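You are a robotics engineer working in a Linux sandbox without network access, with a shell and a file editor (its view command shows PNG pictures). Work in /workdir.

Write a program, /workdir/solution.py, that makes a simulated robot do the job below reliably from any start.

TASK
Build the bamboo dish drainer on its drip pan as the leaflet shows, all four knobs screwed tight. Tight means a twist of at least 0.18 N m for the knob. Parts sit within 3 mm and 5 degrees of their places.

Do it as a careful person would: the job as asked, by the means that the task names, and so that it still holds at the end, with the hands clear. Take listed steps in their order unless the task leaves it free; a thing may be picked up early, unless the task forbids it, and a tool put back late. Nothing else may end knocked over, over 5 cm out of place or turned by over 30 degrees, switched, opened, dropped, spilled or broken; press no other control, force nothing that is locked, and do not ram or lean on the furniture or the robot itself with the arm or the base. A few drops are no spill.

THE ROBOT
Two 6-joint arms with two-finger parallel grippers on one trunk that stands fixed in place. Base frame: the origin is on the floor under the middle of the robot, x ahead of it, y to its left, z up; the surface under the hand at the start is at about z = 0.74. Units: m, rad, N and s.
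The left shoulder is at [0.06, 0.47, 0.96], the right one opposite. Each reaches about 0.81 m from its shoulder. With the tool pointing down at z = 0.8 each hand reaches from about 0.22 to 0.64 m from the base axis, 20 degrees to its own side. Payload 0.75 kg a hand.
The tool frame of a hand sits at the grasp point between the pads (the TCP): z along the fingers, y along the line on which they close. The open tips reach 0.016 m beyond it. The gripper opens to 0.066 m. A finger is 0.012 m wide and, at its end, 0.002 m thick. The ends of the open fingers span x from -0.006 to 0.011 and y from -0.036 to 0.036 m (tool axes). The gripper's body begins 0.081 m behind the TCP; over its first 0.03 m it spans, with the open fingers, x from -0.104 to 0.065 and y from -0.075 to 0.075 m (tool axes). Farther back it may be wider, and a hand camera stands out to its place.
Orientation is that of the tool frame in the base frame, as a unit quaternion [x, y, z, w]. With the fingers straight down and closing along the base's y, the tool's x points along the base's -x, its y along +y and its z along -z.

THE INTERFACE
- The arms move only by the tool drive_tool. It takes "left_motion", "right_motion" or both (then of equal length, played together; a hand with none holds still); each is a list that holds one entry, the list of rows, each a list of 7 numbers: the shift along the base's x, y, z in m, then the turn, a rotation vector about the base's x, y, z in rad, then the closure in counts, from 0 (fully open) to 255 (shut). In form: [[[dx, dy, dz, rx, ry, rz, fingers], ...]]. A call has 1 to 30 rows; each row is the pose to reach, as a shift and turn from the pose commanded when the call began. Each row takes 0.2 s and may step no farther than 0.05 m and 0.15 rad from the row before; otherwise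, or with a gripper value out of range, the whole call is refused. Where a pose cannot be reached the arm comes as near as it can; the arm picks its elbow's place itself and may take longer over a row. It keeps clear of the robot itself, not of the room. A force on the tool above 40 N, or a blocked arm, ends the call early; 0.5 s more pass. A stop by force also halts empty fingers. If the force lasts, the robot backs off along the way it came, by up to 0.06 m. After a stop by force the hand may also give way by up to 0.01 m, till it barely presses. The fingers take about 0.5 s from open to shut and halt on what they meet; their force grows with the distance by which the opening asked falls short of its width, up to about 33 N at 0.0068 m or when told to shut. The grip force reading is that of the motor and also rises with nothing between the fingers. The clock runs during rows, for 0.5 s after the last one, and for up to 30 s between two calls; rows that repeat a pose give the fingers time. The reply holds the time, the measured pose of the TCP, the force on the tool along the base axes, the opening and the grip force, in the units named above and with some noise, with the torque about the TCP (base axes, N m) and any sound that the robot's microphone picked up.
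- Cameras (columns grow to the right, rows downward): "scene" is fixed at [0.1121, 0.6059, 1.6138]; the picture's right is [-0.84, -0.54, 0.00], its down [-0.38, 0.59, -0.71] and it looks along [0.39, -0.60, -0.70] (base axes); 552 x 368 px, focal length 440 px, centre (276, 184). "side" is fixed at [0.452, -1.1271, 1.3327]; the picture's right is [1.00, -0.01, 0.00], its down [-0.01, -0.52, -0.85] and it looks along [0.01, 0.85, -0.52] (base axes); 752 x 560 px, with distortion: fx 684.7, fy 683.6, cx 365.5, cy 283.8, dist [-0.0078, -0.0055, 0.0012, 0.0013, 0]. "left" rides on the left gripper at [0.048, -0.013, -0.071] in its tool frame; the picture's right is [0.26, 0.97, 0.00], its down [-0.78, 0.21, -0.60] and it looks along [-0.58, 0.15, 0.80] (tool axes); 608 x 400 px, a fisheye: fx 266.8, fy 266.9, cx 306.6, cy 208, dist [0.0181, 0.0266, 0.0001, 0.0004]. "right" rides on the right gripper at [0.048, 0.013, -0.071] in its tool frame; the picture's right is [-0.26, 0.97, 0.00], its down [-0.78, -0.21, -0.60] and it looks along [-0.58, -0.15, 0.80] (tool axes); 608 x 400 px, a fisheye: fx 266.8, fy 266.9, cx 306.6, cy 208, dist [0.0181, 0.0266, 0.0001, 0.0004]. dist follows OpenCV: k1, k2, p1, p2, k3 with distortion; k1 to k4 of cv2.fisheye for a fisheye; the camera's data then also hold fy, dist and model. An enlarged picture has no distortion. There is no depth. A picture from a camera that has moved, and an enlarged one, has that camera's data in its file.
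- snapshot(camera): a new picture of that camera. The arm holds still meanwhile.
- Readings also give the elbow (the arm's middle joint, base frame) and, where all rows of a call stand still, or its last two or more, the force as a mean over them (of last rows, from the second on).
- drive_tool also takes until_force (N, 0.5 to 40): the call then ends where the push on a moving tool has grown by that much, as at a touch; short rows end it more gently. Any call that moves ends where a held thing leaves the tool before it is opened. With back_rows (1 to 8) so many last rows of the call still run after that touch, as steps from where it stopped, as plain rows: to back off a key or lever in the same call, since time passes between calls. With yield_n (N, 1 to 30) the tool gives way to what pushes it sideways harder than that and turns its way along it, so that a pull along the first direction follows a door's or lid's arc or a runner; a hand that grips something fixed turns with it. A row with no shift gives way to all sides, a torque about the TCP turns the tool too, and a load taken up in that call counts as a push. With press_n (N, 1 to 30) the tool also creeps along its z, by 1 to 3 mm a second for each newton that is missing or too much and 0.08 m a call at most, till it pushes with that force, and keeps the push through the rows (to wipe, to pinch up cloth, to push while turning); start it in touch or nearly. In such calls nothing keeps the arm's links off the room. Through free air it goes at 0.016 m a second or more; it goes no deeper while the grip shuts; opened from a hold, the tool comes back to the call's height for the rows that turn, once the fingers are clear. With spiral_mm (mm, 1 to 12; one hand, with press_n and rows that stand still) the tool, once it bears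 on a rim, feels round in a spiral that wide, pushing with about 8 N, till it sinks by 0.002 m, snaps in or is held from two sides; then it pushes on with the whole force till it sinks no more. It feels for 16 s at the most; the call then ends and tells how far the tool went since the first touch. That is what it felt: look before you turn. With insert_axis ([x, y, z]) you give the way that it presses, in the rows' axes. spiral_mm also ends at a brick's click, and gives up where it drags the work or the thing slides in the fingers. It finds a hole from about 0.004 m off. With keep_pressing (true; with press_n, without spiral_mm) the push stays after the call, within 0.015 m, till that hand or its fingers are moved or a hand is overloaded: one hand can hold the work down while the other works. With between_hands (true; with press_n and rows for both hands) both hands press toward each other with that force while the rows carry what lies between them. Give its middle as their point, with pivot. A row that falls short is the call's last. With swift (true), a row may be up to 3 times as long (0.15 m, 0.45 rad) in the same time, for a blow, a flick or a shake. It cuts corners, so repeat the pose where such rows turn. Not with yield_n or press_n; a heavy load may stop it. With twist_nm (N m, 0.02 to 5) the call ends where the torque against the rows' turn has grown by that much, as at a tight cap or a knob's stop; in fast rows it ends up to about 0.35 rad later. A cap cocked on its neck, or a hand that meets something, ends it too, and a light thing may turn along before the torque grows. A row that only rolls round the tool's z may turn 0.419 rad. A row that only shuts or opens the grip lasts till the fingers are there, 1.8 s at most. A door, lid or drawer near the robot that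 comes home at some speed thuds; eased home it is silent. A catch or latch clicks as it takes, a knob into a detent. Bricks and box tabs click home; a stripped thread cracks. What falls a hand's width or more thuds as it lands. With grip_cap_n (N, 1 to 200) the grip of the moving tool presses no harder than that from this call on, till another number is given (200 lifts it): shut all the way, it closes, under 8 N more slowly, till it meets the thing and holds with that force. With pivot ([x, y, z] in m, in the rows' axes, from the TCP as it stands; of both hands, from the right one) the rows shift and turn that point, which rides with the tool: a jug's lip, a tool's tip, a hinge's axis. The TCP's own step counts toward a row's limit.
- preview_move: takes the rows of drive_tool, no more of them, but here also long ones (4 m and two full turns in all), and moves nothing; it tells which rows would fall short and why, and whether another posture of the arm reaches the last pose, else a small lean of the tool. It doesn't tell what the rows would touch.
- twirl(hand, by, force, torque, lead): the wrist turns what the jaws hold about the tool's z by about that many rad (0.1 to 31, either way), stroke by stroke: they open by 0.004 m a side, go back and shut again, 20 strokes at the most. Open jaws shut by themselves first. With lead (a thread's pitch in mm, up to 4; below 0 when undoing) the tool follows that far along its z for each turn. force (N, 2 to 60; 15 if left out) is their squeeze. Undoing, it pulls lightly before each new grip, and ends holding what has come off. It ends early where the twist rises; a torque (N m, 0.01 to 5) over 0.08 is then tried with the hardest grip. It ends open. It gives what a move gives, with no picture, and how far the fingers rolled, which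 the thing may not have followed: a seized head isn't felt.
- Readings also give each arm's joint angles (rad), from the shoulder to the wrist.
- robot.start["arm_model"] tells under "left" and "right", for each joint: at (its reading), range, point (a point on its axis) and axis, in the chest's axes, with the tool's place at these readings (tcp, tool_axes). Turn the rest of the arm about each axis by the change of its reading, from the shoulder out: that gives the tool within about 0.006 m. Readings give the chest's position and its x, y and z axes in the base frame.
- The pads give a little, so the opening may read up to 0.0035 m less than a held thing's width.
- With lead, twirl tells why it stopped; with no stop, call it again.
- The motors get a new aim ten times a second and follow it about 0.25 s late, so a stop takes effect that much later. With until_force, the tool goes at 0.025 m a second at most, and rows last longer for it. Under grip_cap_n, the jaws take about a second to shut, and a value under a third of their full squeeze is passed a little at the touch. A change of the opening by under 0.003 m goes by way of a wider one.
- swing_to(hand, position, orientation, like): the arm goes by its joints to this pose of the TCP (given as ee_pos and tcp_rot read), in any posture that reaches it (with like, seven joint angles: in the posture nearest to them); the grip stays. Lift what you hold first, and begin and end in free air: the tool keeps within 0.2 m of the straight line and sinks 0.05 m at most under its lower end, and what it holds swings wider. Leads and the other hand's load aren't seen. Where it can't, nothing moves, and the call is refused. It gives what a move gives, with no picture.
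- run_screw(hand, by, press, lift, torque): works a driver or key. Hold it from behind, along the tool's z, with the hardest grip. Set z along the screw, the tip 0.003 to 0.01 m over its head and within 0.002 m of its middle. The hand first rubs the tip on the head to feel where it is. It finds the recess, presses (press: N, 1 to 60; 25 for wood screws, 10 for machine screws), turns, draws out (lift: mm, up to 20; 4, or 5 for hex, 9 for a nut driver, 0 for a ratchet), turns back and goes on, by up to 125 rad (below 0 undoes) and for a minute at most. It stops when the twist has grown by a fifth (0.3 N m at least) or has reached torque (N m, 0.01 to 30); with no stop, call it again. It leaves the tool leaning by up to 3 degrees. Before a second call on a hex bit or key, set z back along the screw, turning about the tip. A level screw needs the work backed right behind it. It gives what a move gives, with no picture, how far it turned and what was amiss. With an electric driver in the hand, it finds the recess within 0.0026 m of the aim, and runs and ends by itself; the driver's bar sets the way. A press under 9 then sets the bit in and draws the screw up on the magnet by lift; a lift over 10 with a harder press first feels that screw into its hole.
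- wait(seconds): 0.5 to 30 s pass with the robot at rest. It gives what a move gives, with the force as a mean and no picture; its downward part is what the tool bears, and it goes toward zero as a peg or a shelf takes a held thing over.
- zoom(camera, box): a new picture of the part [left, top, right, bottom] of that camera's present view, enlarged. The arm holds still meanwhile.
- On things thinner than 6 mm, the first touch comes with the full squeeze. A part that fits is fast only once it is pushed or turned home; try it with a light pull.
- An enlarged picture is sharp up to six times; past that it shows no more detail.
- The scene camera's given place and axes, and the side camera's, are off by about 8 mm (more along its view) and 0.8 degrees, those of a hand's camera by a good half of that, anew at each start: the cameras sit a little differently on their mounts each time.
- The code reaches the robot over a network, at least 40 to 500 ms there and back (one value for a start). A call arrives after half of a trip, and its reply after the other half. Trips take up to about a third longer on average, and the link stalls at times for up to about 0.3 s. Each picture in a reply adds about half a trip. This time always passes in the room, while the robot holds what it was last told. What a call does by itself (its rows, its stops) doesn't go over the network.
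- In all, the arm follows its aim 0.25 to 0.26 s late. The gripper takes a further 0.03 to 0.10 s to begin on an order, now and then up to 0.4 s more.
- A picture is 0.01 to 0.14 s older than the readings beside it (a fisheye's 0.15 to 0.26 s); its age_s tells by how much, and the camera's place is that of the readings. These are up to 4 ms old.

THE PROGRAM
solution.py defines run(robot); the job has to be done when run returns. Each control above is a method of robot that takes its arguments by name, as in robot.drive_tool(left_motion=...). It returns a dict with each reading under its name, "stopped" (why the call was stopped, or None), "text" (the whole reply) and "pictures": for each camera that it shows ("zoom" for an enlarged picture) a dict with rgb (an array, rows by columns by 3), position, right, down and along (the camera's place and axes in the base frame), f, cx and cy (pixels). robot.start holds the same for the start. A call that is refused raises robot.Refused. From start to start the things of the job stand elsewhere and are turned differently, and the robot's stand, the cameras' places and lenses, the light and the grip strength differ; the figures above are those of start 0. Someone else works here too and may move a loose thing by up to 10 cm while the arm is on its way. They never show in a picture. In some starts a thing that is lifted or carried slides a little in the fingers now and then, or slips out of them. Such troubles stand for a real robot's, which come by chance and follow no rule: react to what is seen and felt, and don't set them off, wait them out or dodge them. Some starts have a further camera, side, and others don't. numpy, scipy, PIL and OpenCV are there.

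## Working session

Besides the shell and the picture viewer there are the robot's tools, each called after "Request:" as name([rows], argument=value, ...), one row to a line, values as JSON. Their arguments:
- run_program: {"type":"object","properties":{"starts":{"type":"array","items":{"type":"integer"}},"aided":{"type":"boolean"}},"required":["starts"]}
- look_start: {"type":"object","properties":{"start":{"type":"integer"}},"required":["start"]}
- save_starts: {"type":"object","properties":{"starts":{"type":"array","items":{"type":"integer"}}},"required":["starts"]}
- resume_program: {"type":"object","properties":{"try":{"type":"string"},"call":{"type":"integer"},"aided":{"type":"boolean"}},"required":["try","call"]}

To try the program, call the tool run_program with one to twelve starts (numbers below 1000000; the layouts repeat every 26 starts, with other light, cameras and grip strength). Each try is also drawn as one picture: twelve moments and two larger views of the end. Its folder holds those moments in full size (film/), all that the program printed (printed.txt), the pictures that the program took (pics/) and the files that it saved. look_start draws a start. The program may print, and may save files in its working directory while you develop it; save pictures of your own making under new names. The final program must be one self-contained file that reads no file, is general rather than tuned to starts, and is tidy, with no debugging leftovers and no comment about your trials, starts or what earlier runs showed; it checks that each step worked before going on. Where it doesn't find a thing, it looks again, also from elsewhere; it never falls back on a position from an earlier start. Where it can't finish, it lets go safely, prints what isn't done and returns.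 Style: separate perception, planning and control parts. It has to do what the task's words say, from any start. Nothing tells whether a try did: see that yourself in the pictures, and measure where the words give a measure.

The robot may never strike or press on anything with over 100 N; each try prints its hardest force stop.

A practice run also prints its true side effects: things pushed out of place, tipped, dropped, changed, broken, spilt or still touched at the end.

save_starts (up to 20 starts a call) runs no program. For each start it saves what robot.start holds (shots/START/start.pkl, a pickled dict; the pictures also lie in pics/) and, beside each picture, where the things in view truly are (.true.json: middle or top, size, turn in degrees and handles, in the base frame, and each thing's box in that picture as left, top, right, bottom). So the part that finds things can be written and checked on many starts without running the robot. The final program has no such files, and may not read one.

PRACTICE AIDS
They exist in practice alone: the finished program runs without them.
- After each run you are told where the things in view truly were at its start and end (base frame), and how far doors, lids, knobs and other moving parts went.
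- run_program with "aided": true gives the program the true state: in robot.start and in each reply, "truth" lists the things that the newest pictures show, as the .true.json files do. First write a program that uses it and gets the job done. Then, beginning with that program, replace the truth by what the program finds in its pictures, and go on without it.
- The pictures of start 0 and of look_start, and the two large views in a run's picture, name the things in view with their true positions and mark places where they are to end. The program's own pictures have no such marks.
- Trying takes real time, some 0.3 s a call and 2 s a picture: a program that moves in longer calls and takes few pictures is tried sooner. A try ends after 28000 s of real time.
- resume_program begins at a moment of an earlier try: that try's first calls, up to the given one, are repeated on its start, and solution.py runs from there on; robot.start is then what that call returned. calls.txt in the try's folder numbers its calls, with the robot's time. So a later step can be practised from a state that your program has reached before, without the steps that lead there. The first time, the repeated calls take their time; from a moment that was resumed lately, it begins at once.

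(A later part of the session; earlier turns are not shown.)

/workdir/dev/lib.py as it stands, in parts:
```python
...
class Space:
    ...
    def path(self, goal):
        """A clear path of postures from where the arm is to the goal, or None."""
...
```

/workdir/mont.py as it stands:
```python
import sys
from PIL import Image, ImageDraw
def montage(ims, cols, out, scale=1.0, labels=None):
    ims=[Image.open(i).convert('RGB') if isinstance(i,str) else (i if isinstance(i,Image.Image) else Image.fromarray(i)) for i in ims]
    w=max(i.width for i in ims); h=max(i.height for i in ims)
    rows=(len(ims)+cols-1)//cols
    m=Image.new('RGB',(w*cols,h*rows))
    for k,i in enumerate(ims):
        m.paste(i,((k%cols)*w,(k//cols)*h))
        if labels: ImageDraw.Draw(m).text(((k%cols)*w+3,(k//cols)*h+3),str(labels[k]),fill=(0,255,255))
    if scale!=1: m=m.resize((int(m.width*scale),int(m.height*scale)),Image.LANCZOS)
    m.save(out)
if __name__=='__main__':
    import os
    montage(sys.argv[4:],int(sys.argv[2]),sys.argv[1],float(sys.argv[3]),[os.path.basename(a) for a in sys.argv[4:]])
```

Request:
run_program(starts=[159,168,176,179,181,162,160,169,165,157,173,178])

```text
start 159: the program ran to its end; ended at 1908 s after 1131 calls; force stops 1, the hardest at 44 N; side effects: none; picture: runs/036_start159/film.png
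truly, at the start (base frame, m): drip pan middle [0.561, -0.089, 0.753], turned -87.0 degrees; end frame middle [0.595, -0.334, 0.75], turned -81.0 degrees; end frame middle [0.613, -0.491, 0.75], turned -86.0 degrees; slat middle [0.536, 0.083, 0.748], turned 1.0 degrees; slat middle [0.582, 0.122, 0.748], turned 3.0 degrees; slat middle [0.55, 0.162, 0.748], turned 0.0 degrees; slat middle [0.629, 0.207, 0.748], turned -3.0 degrees; slat middle [0.55, 0.246, 0.748], turned 0.0 degrees; four-peg rail middle [0.611, 0.433, 0.747], turned 178.0 degrees; long peg middle [0.419, -0.317, 0.803], turned -77.0 degrees; long peg middle [0.428, -0.358, 0.803], turned -77.0 degrees; long peg middle [0.438, -0.399, 0.803], turned -77.0 degrees; long peg middle [0.447, -0.44, 0.803], turned -77.0 degrees; three-peg rail middle [0.398, -0.085, 0.747], turned -90.0 degrees; short peg middle [0.383, -0.347, 0.786], turned -77.0 degrees; short peg middle [0.392, -0.388, 0.786], turned -77.0 degrees
truly, at the end (base frame, m): drip pan middle [0.401, -0.006, 0.753], turned -93.0 degrees; end frame middle [0.406, 0.108, 0.8], turned 87.0 degrees; end frame middle [0.395, -0.121, 0.8], turned 87.0 degrees; slat middle [0.341, -0.003, 0.793], turned -93.0 degrees; slat middle [0.46, -0.008, 0.793], turned -93.0 degrees; slat middle [0.371, -0.004, 0.793], turned -93.0 degrees; slat middle [0.43, -0.007, 0.793], turned -93.0 degrees; slat middle [0.401, -0.006, 0.793], turned -93.0 degrees; four-peg rail middle [0.485, -0.01, 0.839], turned 87.0 degrees; long peg middle [0.481, -0.088, 0.889], turned -160.0 degrees; long peg middle [0.483, -0.036, 0.889], turned -114.0 degrees; long peg middle [0.487, 0.016, 0.889], turned -137.0 degrees; long peg middle [0.489, 0.068, 0.889], turned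 -114.0 degrees; three-peg rail middle [0.316, -0.002, 0.839], turned 87.0 degrees; short peg middle [0.319, 0.063, 0.872], turned -138.0 degrees; short peg middle [0.313, -0.067, 0.872], turned -138.0 degrees
The drainer is built and its four knobs are tight.

start 168: the program ran to its end; ended at 2249 s after 1147 calls; force stops 0; side effects: none; picture: runs/036_start168/film.png
truly, at the start (base frame, m): drip pan middle [0.55, -0.215, 0.753], turned -88.0 degrees; end frame middle [0.595, -0.441, 0.75], turned -95.0 degrees; end frame middle [0.641, -0.625, 0.75], turned -106.0 degrees; slat middle [0.567, -0.038, 0.748], turned -3.0 degrees; slat middle [0.51, 0.006, 0.748], turned 4.0 degrees; slat middle [0.638, 0.194, 0.748], turned 171.0 degrees; slat middle [0.533, 0.112, 0.748], turned 1.0 degrees; slat middle [0.55, 0.146, 0.748], turned 0.0 degrees; four-peg rail middle [0.48, 0.307, 0.747], turned -7.0 degrees; long peg middle [0.44, -0.408, 0.803], turned -101.0 degrees; long peg middle [0.432, -0.449, 0.803], turned -101.0 degrees; long peg middle [0.424, -0.49, 0.803], turned -101.0 degrees; long peg middle [0.416, -0.531, 0.803], turned -101.0 degrees; three-peg rail middle [0.364, -0.17, 0.747], turned -80.0 degrees; short peg middle [0.395, -0.42, 0.786], turned -101.0 degrees; short peg middle [0.387, -0.461, 0.786], turned -101.0 degrees
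truly, at the end (base frame, m): drip pan middle [0.428, 0.003, 0.753], turned -84.0 degrees; end frame middle [0.416, 0.117, 0.8], turned 96.0 degrees; end frame middle [0.441, -0.111, 0.8], turned 96.0 degrees; slat middle [0.398, -0.001, 0.793], turned 96.0 degrees; slat middle [0.368, -0.004, 0.793], turned -84.0 degrees; slat middle [0.458, 0.006, 0.793], turned 96.0 degrees; slat middle [0.429, 0.003, 0.793], turned -84.0 degrees; slat middle [0.488, 0.009, 0.793], turned 96.0 degrees; four-peg rail middle [0.512, 0.012, 0.839], turned 96.0 degrees; long peg middle [0.515, -0.013, 0.889], turned -150.0 degrees; long peg middle [0.521, -0.065, 0.889], turned 7.0 degrees; long peg middle [0.51, 0.038, 0.889], turned -130.0 degrees; long peg middle [0.504, 0.09, 0.889], turned -151.0 degrees; three-peg rail middle [0.344, -0.006, 0.839], turned -84.0 degrees; short peg middle [0.351, -0.071, 0.872], turned 74.0 degrees; short peg middle [0.344, -0.007, 0.872], turned -174.0 degrees
The drainer is built and its four knobs are tight.

start 176: the program ran to its end; ended at 2955 s after 1370 calls; force stops 0; side effects: none; picture: runs/036_start176/film.png
truly, at the start (base frame, m): drip pan middle [0.565, -0.219, 0.753], turned -92.0 degrees; end frame middle [0.562, -0.438, 0.75], turned -88.0 degrees; end frame middle [0.575, -0.605, 0.75], turned -93.0 degrees; slat middle [0.497, -0.034, 0.748], turned 0.0 degrees; slat middle [0.517, 0.03, 0.748], turned 0.0 degrees; slat middle [0.553, 0.062, 0.748], turned 1.0 degrees; slat middle [0.481, 0.095, 0.748], turned 0.0 degrees; slat middle [0.542, 0.137, 0.748], turned 4.0 degrees; four-peg rail middle [0.598, 0.313, 0.747], turned 168.0 degrees; long peg middle [0.421, -0.446, 0.803],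 turned -103.0 degrees; long peg middle [0.412, -0.487, 0.803], turned -103.0 degrees; long peg middle [0.403, -0.528, 0.803], turned -103.0 degrees; long peg middle [0.393, -0.569, 0.803], turned -103.0 degrees; three-peg rail middle [0.381, -0.22, 0.747], turned 72.0 degrees; short peg middle [0.376, -0.457, 0.786], turned -103.0 degrees; short peg middle [0.366, -0.498, 0.786], turned -103.0 degrees
truly, at the end (base frame, m): drip pan middle [0.406, 0.007, 0.753], turned -95.0 degrees; end frame middle [0.417, 0.121, 0.8], turned 84.0 degrees; end frame middle [0.395, -0.108, 0.8], turned 85.0 degrees; slat middle [0.346, 0.012, 0.793], turned 85.0 degrees; slat middle [0.435, 0.004, 0.793], turned -95.0 degrees; slat middle [0.465, 0.001, 0.793], turned -95.0 degrees; slat middle [0.376, 0.01, 0.793], turned 85.0 degrees; slat middle [0.405, 0.007, 0.793], turned -95.0 degrees; four-peg rail middle [0.49, -0.002, 0.839], turned 85.0 degrees; long peg middle [0.482, -0.08, 0.889], turned 40.0 degrees; long peg middle [0.497, 0.076, 0.889], turned -154.0 degrees; long peg middle [0.487, -0.027, 0.889], turned 61.0 degrees; long peg middle [0.492, 0.024, 0.889], turned 40.0 degrees; three-peg rail middle [0.322, 0.014, 0.839], turned -95.0 degrees; short peg middle [0.316, -0.05, 0.872], turned -162.0 degrees; short peg middle [0.322, 0.014, 0.872], turned -163.0 degrees
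The drainer is built and its four knobs are tight.

start 179: the program ran to its end; ended at 1968 s after 1009 calls; force stops 0; side effects: none; picture: runs/036_start179/film.png
truly, at the start (base frame, m): drip pan middle [0.592, -0.093, 0.753], turned -87.0 degrees; end frame middle [0.588, -0.315, 0.75], turned -89.0 degrees; end frame middle [0.621, -0.471, 0.75], turned -92.0 degrees; slat middle [0.486, 0.081, 0.748], turned 177.0 degrees; slat middle [0.556, 0.12, 0.748], turned 0.0 degrees; slat middle [0.619, 0.173, 0.748], turned -180.0 degrees; slat middle [0.569, 0.208, 0.748], turned 3.0 degrees; slat middle [0.548, 0.268, 0.748], turned -3.0 degrees; four-peg rail middle [0.485, 0.387, 0.747], turned -148.0 degrees; long peg middle [0.412, -0.304, 0.803], turned -87.0 degrees; long peg middle [0.415, -0.346, 0.803], turned -87.0 degrees; long peg middle [0.417, -0.388, 0.803], turned -87.0 degrees; long peg middle [0.419, -0.43, 0.803], turned -87.0 degrees; three-peg rail middle [0.413, -0.125, 0.747], turned -94.0 degrees; short peg middle [0.371, -0.327, 0.786], turned -87.0 degrees; short peg middle [0.374, -0.369, 0.786], turned -87.0 degrees
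truly, at the end (base frame, m): drip pan middle [0.405, 0.001, 0.753], turned -92.0 degrees; end frame middle [0.41, 0.116, 0.8], turned 88.0 degrees; end frame middle [0.401, -0.113, 0.8], turned 88.0 degrees; slat middle [0.465, -0.001, 0.793], turned 88.0 degrees; slat middle [0.345, 0.003, 0.793], turned -92.0 degrees; slat middle [0.435, 0.0, 0.793], turned 88.0 degrees; slat middle [0.405, 0.001, 0.793], turned -92.0 degrees; slat middle [0.376, 0.002, 0.793], turned -92.0 degrees; four-peg rail middle [0.49, -0.003, 0.839], turned -92.0 degrees; long peg middle [0.486, -0.081, 0.889], turned 179.0 degrees; long peg middle [0.489, -0.028, 0.889], turned 43.0 degrees; long peg middle [0.493, 0.075, 0.889], turned -135.0 degrees; long peg middle [0.491, 0.023, 0.889], turned -137.0 degrees; three-peg rail middle [0.321, 0.004, 0.839], turned 88.0 degrees; short peg middle [0.319, -0.06, 0.872], turned 53.0 degrees; short peg middle [0.321, 0.004, 0.872], turned 88.0 degrees
The drainer is built and its four knobs are tight.

start 181: the program ran to its end; ended at 2561 s after 1383 calls; force stops 0; side effects: none; picture: runs/036_start181/film.png
truly, at the start (base frame, m): drip pan middle [0.534, -0.255, 0.753], turned -85.0 degrees; end frame middle [0.534, -0.487, 0.75], turned -95.0 degrees; end frame middle [0.584, -0.672, 0.75], turned -97.0 degrees; slat middle [0.517, -0.078, 0.748], turned 2.0 degrees; slat middle [0.515, -0.028, 0.748], turned 4.0 degrees; slat middle [0.441, 0.024, 0.748], turned -1.0 degrees; slat middle [0.501, 0.059, 0.748], turned 1.0 degrees; slat middle [0.502, 0.092, 0.748], turned 0.0 degrees; four-peg rail middle [0.509, 0.138, 0.747], turned 1.0 degrees; long peg middle [0.369, -0.474, 0.803], turned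 -86.0 degrees; long peg middle [0.372, -0.516, 0.803], turned -86.0 degrees; long peg middle [0.375, -0.558, 0.803], turned -86.0 degrees; long peg middle [0.378, -0.6, 0.803], turned -86.0 degrees; three-peg rail middle [0.344, -0.293, 0.747], turned 78.0 degrees; short peg middle [0.329, -0.498, 0.786], turned -86.0 degrees; short peg middle [0.332, -0.54, 0.786], turned -86.0 degrees
truly, at the end (base frame, m): drip pan middle [0.351, -0.036, 0.753], turned -90.0 degrees; end frame middle [0.352, 0.079, 0.8], turned 90.0 degrees; end frame middle [0.351, -0.151, 0.8], turned 90.0 degrees; slat middle [0.412, -0.036, 0.793], turned 90.0 degrees; slat middle [0.292, -0.036, 0.793], turned -90.0 degrees; slat middle [0.322, -0.036, 0.793], turned -90.0 degrees; slat middle [0.382, -0.036, 0.793], turned -90.0 degrees; slat middle [0.352, -0.036, 0.793], turned -90.0 degrees; four-peg rail middle [0.436, -0.036, 0.839], turned -90.0 degrees; long peg middle [0.436, -0.009, 0.889], turned -157.0 degrees; long peg middle [0.437, 0.042, 0.889], turned -134.0 degrees; long peg middle [0.436, -0.062, 0.889], turned -158.0 degrees; long peg middle [0.435, -0.113, 0.889], turned -175.0 degrees; three-peg rail middle [0.267, -0.035, 0.839], turned 90.0 degrees; short peg middle [0.267, 0.03, 0.872], turned 126.0 degrees; short peg middle [0.267, -0.035, 0.872], turned 113.0 degrees
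The drainer is built and its four knobs are tight.

start 162: the program ran to its end; ended at 1780 s after 1022 calls; force stops 0; side effects: none; picture: runs/036_start162/film.png
truly, at the start (base frame, m): drip pan middle [0.579, -0.094, 0.753], turned -96.0 degrees; end frame middle [0.575, -0.327, 0.75], turned -96.0 degrees; end frame middle [0.628, -0.517, 0.75], turned -60.0 degrees; slat middle [0.565, 0.083, 0.748], turned -1.0 degrees; slat middle [0.573, 0.121, 0.748], turned 1.0 degrees; slat middle [0.573, 0.166, 0.748], turned -175.0 degrees; slat middle [0.596, 0.212, 0.748], turned -2.0 degrees; slat middle [0.579, 0.249, 0.748], turned 1.0 degrees; four-peg rail middle [0.489, 0.37, 0.747], turned -27.0 degrees; long peg middle [0.429, -0.344, 0.803], turned -89.0 degrees; long peg middle [0.43, -0.386, 0.803], turned -89.0 degrees; long peg middle [0.43, -0.428, 0.803], turned -89.0 degrees; long peg middle [0.431, -0.47, 0.803], turned -89.0 degrees; three-peg rail middle [0.423, -0.098, 0.747], turned -87.0 degrees; short peg middle [0.387, -0.365, 0.786], turned -89.0 degrees; short peg middle [0.388, -0.407, 0.786], turned -89.0 degrees
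truly, at the end (base frame, m): drip pan middle [0.412, -0.008, 0.753], turned -94.0 degrees; end frame middle [0.405, -0.123, 0.8], turned 87.0 degrees; end frame middle [0.42, 0.107, 0.8], turned 86.0 degrees; slat middle [0.382, -0.006, 0.793], turned -94.0 degrees; slat middle [0.412, -0.008, 0.793], turned -94.0 degrees; slat middle [0.352, -0.004, 0.793], turned 86.0 degrees; slat middle [0.472, -0.011, 0.793], turned -94.0 degrees; slat middle [0.442, -0.009, 0.793], turned -94.0 degrees; four-peg rail middle [0.496, -0.013, 0.839], turned 86.0 degrees; long peg middle [0.495, -0.04, 0.889], turned 19.0 degrees; long peg middle [0.502, 0.065, 0.889], turned -138.0 degrees; long peg middle [0.491, -0.091, 0.889], turned -162.0 degrees; long peg middle [0.498, 0.012, 0.889], turned -138.0 degrees; three-peg rail middle [0.328, -0.002, 0.839], turned 86.0 degrees; short peg middle [0.323, -0.067, 0.872], turned -162.0 degrees; short peg middle [0.328, -0.002, 0.872], turned 108.0 degrees
The drainer is built and its four knobs are tight.

start 160: the program ran to its end; ended at 2206 s after 1160 calls; force stops 0; side effects: none; picture: runs/036_start160/film.png
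truly, at the start (base frame, m): drip pan middle [0.596, -0.213, 0.753], turned -91.0 degrees; end frame middle [0.598, -0.435, 0.75], turned -94.0 degrees; end frame middle [0.598, -0.607, 0.75], turned -115.0 degrees; slat middle [0.59, -0.037, 0.748], turned -179.0 degrees; slat middle [0.529, 0.012, 0.748], turned -1.0 degrees; slat middle [0.503, 0.059, 0.748], turned 1.0 degrees; slat middle [0.546, 0.097, 0.748], turned 2.0 degrees; slat middle [0.55, 0.146, 0.748], turned 3.0 degrees; four-peg rail middle [0.642, 0.268, 0.747], turned 146.0 degrees; long peg middle [0.447, -0.433, 0.803], turned -96.0 degrees; long peg middle [0.442, -0.475, 0.803], turned -96.0 degrees; long peg middle [0.438, -0.517, 0.803], turned -96.0 degrees; long peg middle [0.434, -0.559, 0.803], turned -96.0 degrees; three-peg rail middle [0.409, -0.148, 0.747], turned -96.0 degrees; short peg middle [0.403, -0.45, 0.786], turned -96.0 degrees; short peg middle [0.399, -0.492, 0.786], turned -96.0 degrees
truly, at the end (base frame, m): drip pan middle [0.408, -0.011, 0.753], turned -89.0 degrees; end frame middle [0.405, 0.104, 0.8], turned 91.0 degrees; end frame middle [0.41, -0.127, 0.8], turned 91.0 degrees; slat middle [0.438, -0.01, 0.793], turned -89.0 degrees; slat middle [0.378, -0.012, 0.793], turned -89.0 degrees; slat middle [0.468, -0.009, 0.793], turned 91.0 degrees; slat middle [0.408, -0.011, 0.793], turned -89.0 degrees; slat middle [0.348, -0.012, 0.793], turned -89.0 degrees; four-peg rail middle [0.492, -0.009, 0.839], turned 91.0 degrees; long peg middle [0.49, 0.069, 0.889], turned 1.0 degrees; long peg middle [0.494, -0.086, 0.889], turned -157.0 degrees; long peg middle [0.492, -0.035, 0.889], turned 23.0 degrees; long peg middle [0.492, 0.017, 0.889], turned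 46.0 degrees; three-peg rail middle [0.323, -0.013, 0.839], turned 91.0 degrees; short peg middle [0.324, -0.078, 0.872], turned 69.0 degrees; short peg middle [0.322, 0.052, 0.872], turned 102.0 degrees
The drainer is built and its four knobs are tight.

start 169: the program ran to its end; ended at 1750 s after 1037 calls; force stops 0; side effects: none; picture: runs/036_start169/film.png
truly, at the start (base frame, m): drip pan middle [0.532, -0.15, 0.753], turned -95.0 degrees; end frame middle [0.546, -0.396, 0.75], turned -90.0 degrees; end frame middle [0.601, -0.571, 0.75], turned -79.0 degrees; slat middle [0.506, 0.026, 0.748], turned 1.0 degrees; slat middle [0.519, 0.063, 0.748], turned -2.0 degrees; slat middle [0.461, 0.112, 0.748], turned -1.0 degrees; slat middle [0.52, 0.153, 0.748], turned -2.0 degrees; slat middle [0.509, 0.212, 0.748], turned -3.0 degrees; four-peg rail middle [0.542, 0.355, 0.747], turned 50.0 degrees; long peg middle [0.348, -0.404, 0.803], turned -94.0 degrees; long peg middle [0.345, -0.446, 0.803], turned -94.0 degrees; long peg middle [0.343, -0.488, 0.803], turned -94.0 degrees; long peg middle [0.34, -0.53, 0.803], turned -94.0 degrees; three-peg rail middle [0.362, -0.132, 0.747], turned -90.0 degrees; short peg middle [0.305, -0.423, 0.786], turned -94.0 degrees; short peg middle [0.302, -0.464, 0.786], turned -94.0 degrees
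truly, at the end (base frame, m): drip pan middle [0.377, -0.078, 0.753], turned -84.0 degrees; end frame middle [0.39, -0.192, 0.8], turned 96.0 degrees; end frame middle [0.365, 0.036, 0.8], turned 96.0 degrees; slat middle [0.377, -0.078, 0.793], turned -84.0 degrees; slat middle [0.347, -0.081, 0.793], turned -84.0 degrees; slat middle [0.318, -0.084, 0.793], turned -84.0 degrees; slat middle [0.406, -0.075, 0.793], turned -84.0 degrees; slat middle [0.436, -0.072, 0.793], turned -84.0 degrees; four-peg rail middle [0.461, -0.069, 0.839], turned -84.0 degrees; long peg middle [0.469, -0.147, 0.889], turned 51.0 degrees; long peg middle [0.458, -0.043, 0.889], turned 73.0 degrees; long peg middle [0.452, 0.008, 0.889], turned 108.0 degrees; long peg middle [0.463, -0.095, 0.889], turned -164.0 degrees; three-peg rail middle [0.293, -0.088, 0.839], turned -84.0 degrees; short peg middle [0.3, -0.152, 0.872], turned 29.0 degrees; short peg middle [0.293, -0.087, 0.872], turned 73.0 degrees
The drainer is built and its four knobs are tight.

start 165: the program ran to its end; ended at 1684 s after 946 calls; force stops 0; side effects: none; picture: runs/036_start165/film.png
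truly, at the start (base frame, m): drip pan middle [0.558, 0.006, 0.753], turned -89.0 degrees; end frame middle [0.6, -0.245, 0.75], turned -91.0 degrees; end frame middle [0.592, -0.412, 0.75], turned -117.0 degrees; slat middle [0.593, 0.179, 0.748], turned -4.0 degrees; slat middle [0.644, 0.24, 0.748], turned 4.0 degrees; slat middle [0.346, 0.401, 0.748], turned -84.0 degrees; slat middle [0.517, 0.291, 0.748], turned -3.0 degrees; slat middle [0.53, 0.343, 0.748], turned -6.0 degrees; four-peg rail middle [0.551, 0.402, 0.747], turned -1.0 degrees; long peg middle [0.408, -0.21, 0.803], turned -86.0 degrees; long peg middle [0.411, -0.252, 0.803], turned -86.0 degrees; long peg middle [0.414, -0.293, 0.803], turned -86.0 degrees; long peg middle [0.417, -0.335, 0.803], turned -86.0 degrees; three-peg rail middle [0.392, -0.025, 0.747], turned -93.0 degrees; short peg middle [0.368, -0.234, 0.786], turned -86.0 degrees; short peg middle [0.371, -0.276, 0.786], turned -86.0 degrees
truly, at the end (base frame, m): drip pan middle [0.412, -0.013, 0.753], turned -91.0 degrees; end frame middle [0.409, -0.127, 0.8], turned 88.0 degrees; end frame middle [0.415, 0.102, 0.8], turned 89.0 degrees; slat middle [0.441, -0.013, 0.793], turned -92.0 degrees; slat middle [0.471, -0.014, 0.793], turned -92.0 degrees; slat middle [0.382, -0.012, 0.793], turned 89.0 degrees; slat middle [0.412, -0.013, 0.793], turned 89.0 degrees; slat middle [0.352, -0.011, 0.793], turned 89.0 degrees; four-peg rail middle [0.497, -0.014, 0.839], turned -91.0 degrees; long peg middle [0.499, 0.064, 0.889], turned 173.0 degrees; long peg middle [0.497, 0.012, 0.889], turned 141.0 degrees; long peg middle [0.495, -0.092, 0.889], turned 178.0 degrees; long peg middle [0.496, -0.04, 0.889], turned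 -138.0 degrees; three-peg rail middle [0.327, -0.01, 0.839], turned -91.0 degrees; short peg middle [0.325, -0.075, 0.872], turned 65.0 degrees; short peg middle [0.327, -0.011, 0.872], turned 178.0 degrees
The drainer is built and its four knobs are tight.

start 157: the program ran to its end; ended at 1962 s after 1184 calls; force stops 0; side effects: none; picture: runs/036_start157/film.png
truly, at the start (base frame, m): drip pan middle [0.582, -0.189, 0.753], turned -93.0 degrees; end frame middle [0.573, -0.437, 0.75], turned -86.0 degrees; end frame middle [0.645, -0.607, 0.75], turned -76.0 degrees; slat middle [0.559, -0.012, 0.748], turned 2.0 degrees; slat middle [0.523, 0.024, 0.748], turned 2.0 degrees; slat middle [0.55, 0.062, 0.748], turned 0.0 degrees; slat middle [0.671, 0.139, 0.748], turned -9.0 degrees; slat middle [0.597, 0.267, 0.748], turned -11.0 degrees; four-peg rail middle [0.563, 0.198, 0.747], turned -1.0 degrees; long peg middle [0.396, -0.376, 0.803], turned -82.0 degrees; long peg middle [0.402, -0.418, 0.803], turned -82.0 degrees; long peg middle [0.407, -0.459, 0.803], turned -82.0 degrees; long peg middle [0.413, -0.501, 0.803], turned -82.0 degrees; three-peg rail middle [0.403, -0.199, 0.747], turned -94.0 degrees; short peg middle [0.357, -0.403, 0.786], turned -82.0 degrees; short peg middle [0.363, -0.444, 0.786], turned -82.0 degrees
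truly, at the end (base frame, m): drip pan middle [0.394, -0.019, 0.753], turned -90.0 degrees; end frame middle [0.393, -0.134, 0.8], turned 89.0 degrees; end frame middle [0.395, 0.095, 0.8], turned -90.0 degrees; slat middle [0.333, -0.019, 0.793], turned 89.0 degrees; slat middle [0.363, -0.019, 0.793], turned -91.0 degrees; slat middle [0.393, -0.019, 0.793], turned -91.0 degrees; slat middle [0.453, -0.02, 0.793], turned -90.0 degrees; slat middle [0.423, -0.019, 0.793], turned -90.0 degrees; four-peg rail middle [0.478, -0.02, 0.839], turned -91.0 degrees; long peg middle [0.478, -0.046, 0.889], turned 68.0 degrees; long peg middle [0.477, -0.098, 0.889], turned -157.0 degrees; long peg middle [0.478, 0.006, 0.889], turned -150.0 degrees; long peg middle [0.478, 0.058, 0.889], turned 18.0 degrees; three-peg rail middle [0.308, -0.018, 0.839], turned -91.0 degrees; short peg middle [0.308, -0.019, 0.872], turned -172.0 degrees; short peg middle [0.309, 0.046, 0.872], turned 114.0 degrees
The drainer is built and its four knobs are tight.

start 173: the program ran to its end; ended at 1786 s after 1018 calls; force stops 0; side effects: none; picture: runs/036_start173/film.png
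truly, at the start (base frame, m): drip pan middle [0.571, -0.194, 0.753], turned -90.0 degrees; end frame middle [0.591, -0.414, 0.75], turned -89.0 degrees; end frame middle [0.696, -0.603, 0.75], turned -97.0 degrees; slat middle [0.544, -0.022, 0.748], turned 4.0 degrees; slat middle [0.556, 0.02, 0.748], turned 0.0 degrees; slat middle [0.591, 0.06, 0.748], turned -2.0 degrees; slat middle [0.511, 0.11, 0.748], turned -1.0 degrees; slat middle [0.55, 0.144, 0.748], turned 0.0 degrees; four-peg rail middle [0.539, 0.297, 0.747], turned 174.0 degrees; long peg middle [0.451, -0.422, 0.803], turned -92.0 degrees; long peg middle [0.449, -0.464, 0.803], turned -92.0 degrees; long peg middle [0.447, -0.506, 0.803], turned -92.0 degrees; long peg middle [0.445, -0.548, 0.803], turned -92.0 degrees; three-peg rail middle [0.421, -0.227, 0.747], turned -89.0 degrees; short peg middle [0.408, -0.441, 0.786], turned -92.0 degrees; short peg middle [0.406, -0.483, 0.786], turned -92.0 degrees
truly, at the end (base frame, m): drip pan middle [0.4, 0.005, 0.753], turned -90.0 degrees; end frame middle [0.4, 0.12, 0.8], turned 90.0 degrees; end frame middle [0.399, -0.109, 0.8], turned 90.0 degrees; slat middle [0.4, 0.006, 0.793], turned -90.0 degrees; slat middle [0.43, 0.006, 0.793], turned 90.0 degrees; slat middle [0.46, 0.006, 0.793], turned -90.0 degrees; slat middle [0.34, 0.006, 0.793], turned 90.0 degrees; slat middle [0.37, 0.006, 0.793], turned -90.0 degrees; four-peg rail middle [0.484, 0.005, 0.839], turned 90.0 degrees; long peg middle [0.484, 0.083, 0.889], turned -135.0 degrees; long peg middle [0.483, -0.073, 0.889], turned -158.0 degrees; long peg middle [0.484, -0.021, 0.889], turned 66.0 degrees; long peg middle [0.484, 0.031, 0.889], turned 45.0 degrees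; three-peg rail middle [0.315, 0.006, 0.839], turned -91.0 degrees; short peg middle [0.315, -0.059, 0.872], turned 89.0 degrees; short peg middle [0.316, 0.072, 0.872], turned 89.0 degrees
The drainer is built and its four knobs are tight.

start 178: the program ran to its end; ended at 2673 s after 1328 calls; force stops 0; side effects: none; picture: runs/036_start178/film.png
truly, at the start (base frame, m): drip pan middle [0.608, -0.168, 0.753], turned -90.0 degrees; end frame middle [0.642, -0.403, 0.75], turned -89.0 degrees; end frame middle [0.69, -0.569, 0.75], turned -95.0 degrees; slat middle [0.595, 0.0, 0.748], turned 2.0 degrees; slat middle [0.572, 0.076, 0.748], turned 0.0 degrees; slat middle [0.616, 0.11, 0.748], turned 178.0 degrees; slat middle [0.621, 0.154, 0.748], turned -1.0 degrees; slat middle [0.57, 0.203, 0.748], turned 2.0 degrees; four-peg rail middle [0.616, 0.344, 0.747], turned -54.0 degrees; long peg middle [0.481, -0.404, 0.803], turned -96.0 degrees; long peg middle [0.477, -0.446, 0.803], turned -96.0 degrees; long peg middle [0.473, -0.488, 0.803], turned -96.0 degrees; long peg middle [0.468, -0.529, 0.803], turned -96.0 degrees; three-peg rail middle [0.431, -0.184, 0.747], turned -99.0 degrees; short peg middle [0.438, -0.421, 0.786], turned -96.0 degrees; short peg middle [0.433, -0.462, 0.786], turned -96.0 degrees
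truly, at the end (base frame, m): drip pan middle [0.496, 0.07, 0.753], turned -77.0 degrees; end frame middle [0.471, 0.182, 0.8], turned 103.0 degrees; end frame middle [0.522, -0.042, 0.8], turned -77.0 degrees; slat middle [0.438, 0.056, 0.793], turned 103.0 degrees; slat middle [0.497, 0.07, 0.793], turned -77.0 degrees; slat middle [0.468, 0.063, 0.793], turned 103.0 degrees; slat middle [0.555, 0.084, 0.793], turned -77.0 degrees; slat middle [0.526, 0.077, 0.793], turned -77.0 degrees; four-peg rail middle [0.579, 0.088, 0.839], turned -77.0 degrees; long peg middle [0.596, 0.012, 0.889], turned -144.0 degrees; long peg middle [0.562, 0.165, 0.889], turned 46.0 degrees; long peg middle [0.573, 0.114, 0.889], turned -129.0 degrees; long peg middle [0.585, 0.063, 0.889], turned -122.0 degrees; three-peg rail middle [0.414, 0.051, 0.839], turned 103.0 degrees; short peg middle [0.4, 0.115, 0.872], turned 35.0 degrees; short peg middle [0.414, 0.051, 0.872], turned -144.0 degrees
The drainer is built and its four knobs are tight.
```

```bash
cd /workdir && cp solution.py /tmp/solution_036.py && cp solution.py dev/solution_036.py; ls runs/036_start159 ; for d in runs/036_*; do echo $d $(grep -vE "s (zoom|drive_tool)$" $d/calls.txt | cut -c1-200 | head -5); done
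```

```text
calls.txt
film
film.png
pics
printed.txt
solution.py
runs/036_start157
runs/036_start159
runs/036_start160
runs/036_start162
runs/036_start165
runs/036_start168
runs/036_start169
runs/036_start173
runs/036_start176
runs/036_start178
runs/036_start179
runs/036_start181
```

View /workdir/runs/036_start159/film.png

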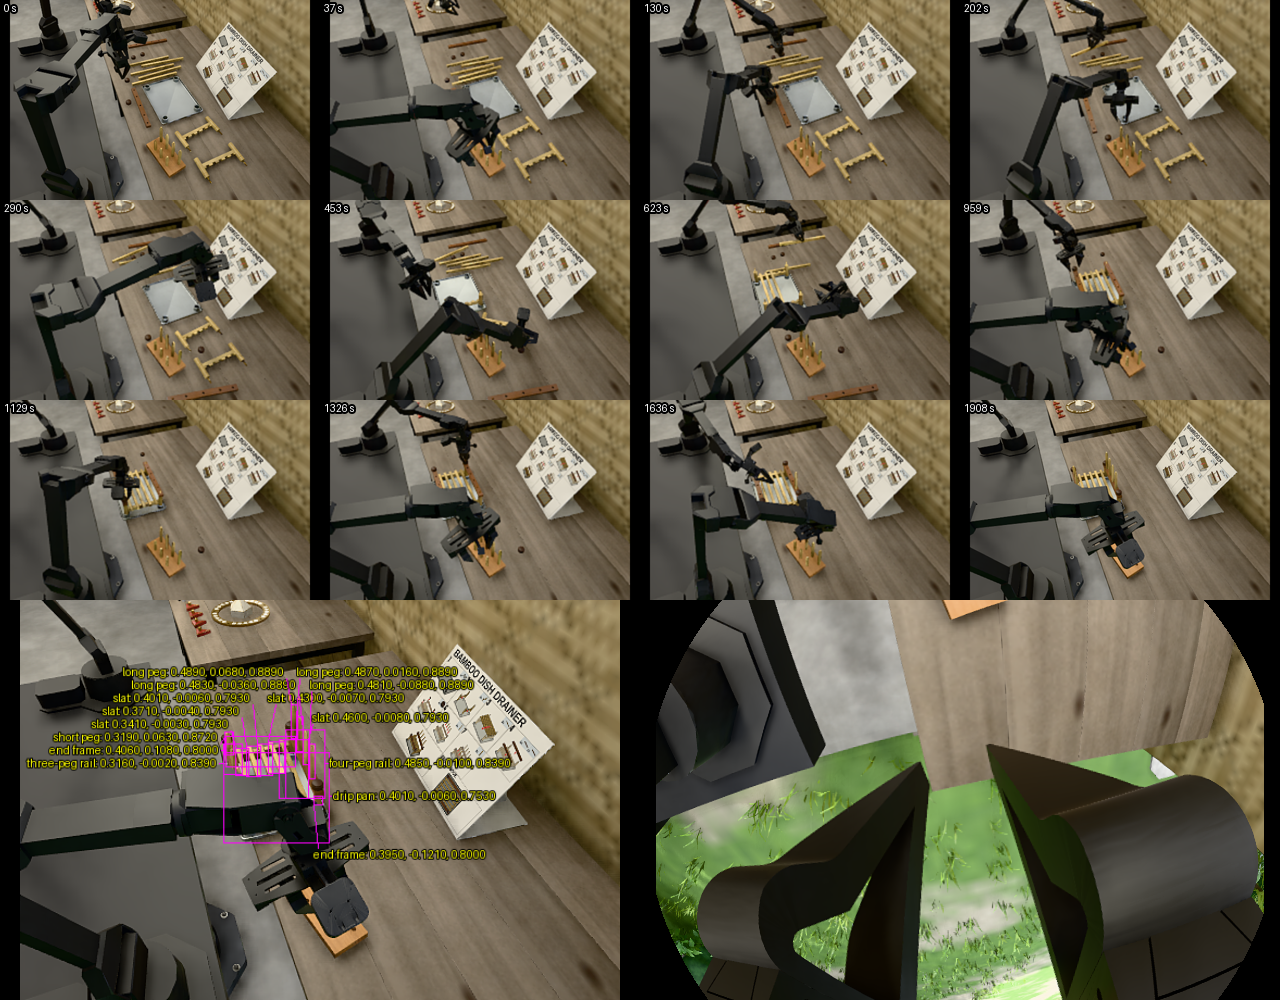

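```bash
cd /workdir && cat > ends.py <<'E'
import sys,glob,os
from mont import montage
from PIL import Image
ims=[];lab=[]
for d in sorted(glob.glob(f'runs/{sys.argv[1]}_*')):
    fs=sorted(glob.glob(d+'/pics/*_zoom.png'),key=lambda f:int(os.path.basename(f).split('_')[0]))
    for f in fs[-2:]: ims.append(Image.open(f).convert('RGB').resize((608,608)));lab.append(d.split('start')[1])
montage(ims[:12],4,'pics/m1.png',.62,lab[:12])
if ims[12:]: montage(ims[12:],4,'pics/m2.png',.62,lab[12:])
E
python3 ends.py 036; ls runs/036_start159/pics | wc -l; grep -c zoom runs/036_start159/calls.txt
```

```text
620
306
```

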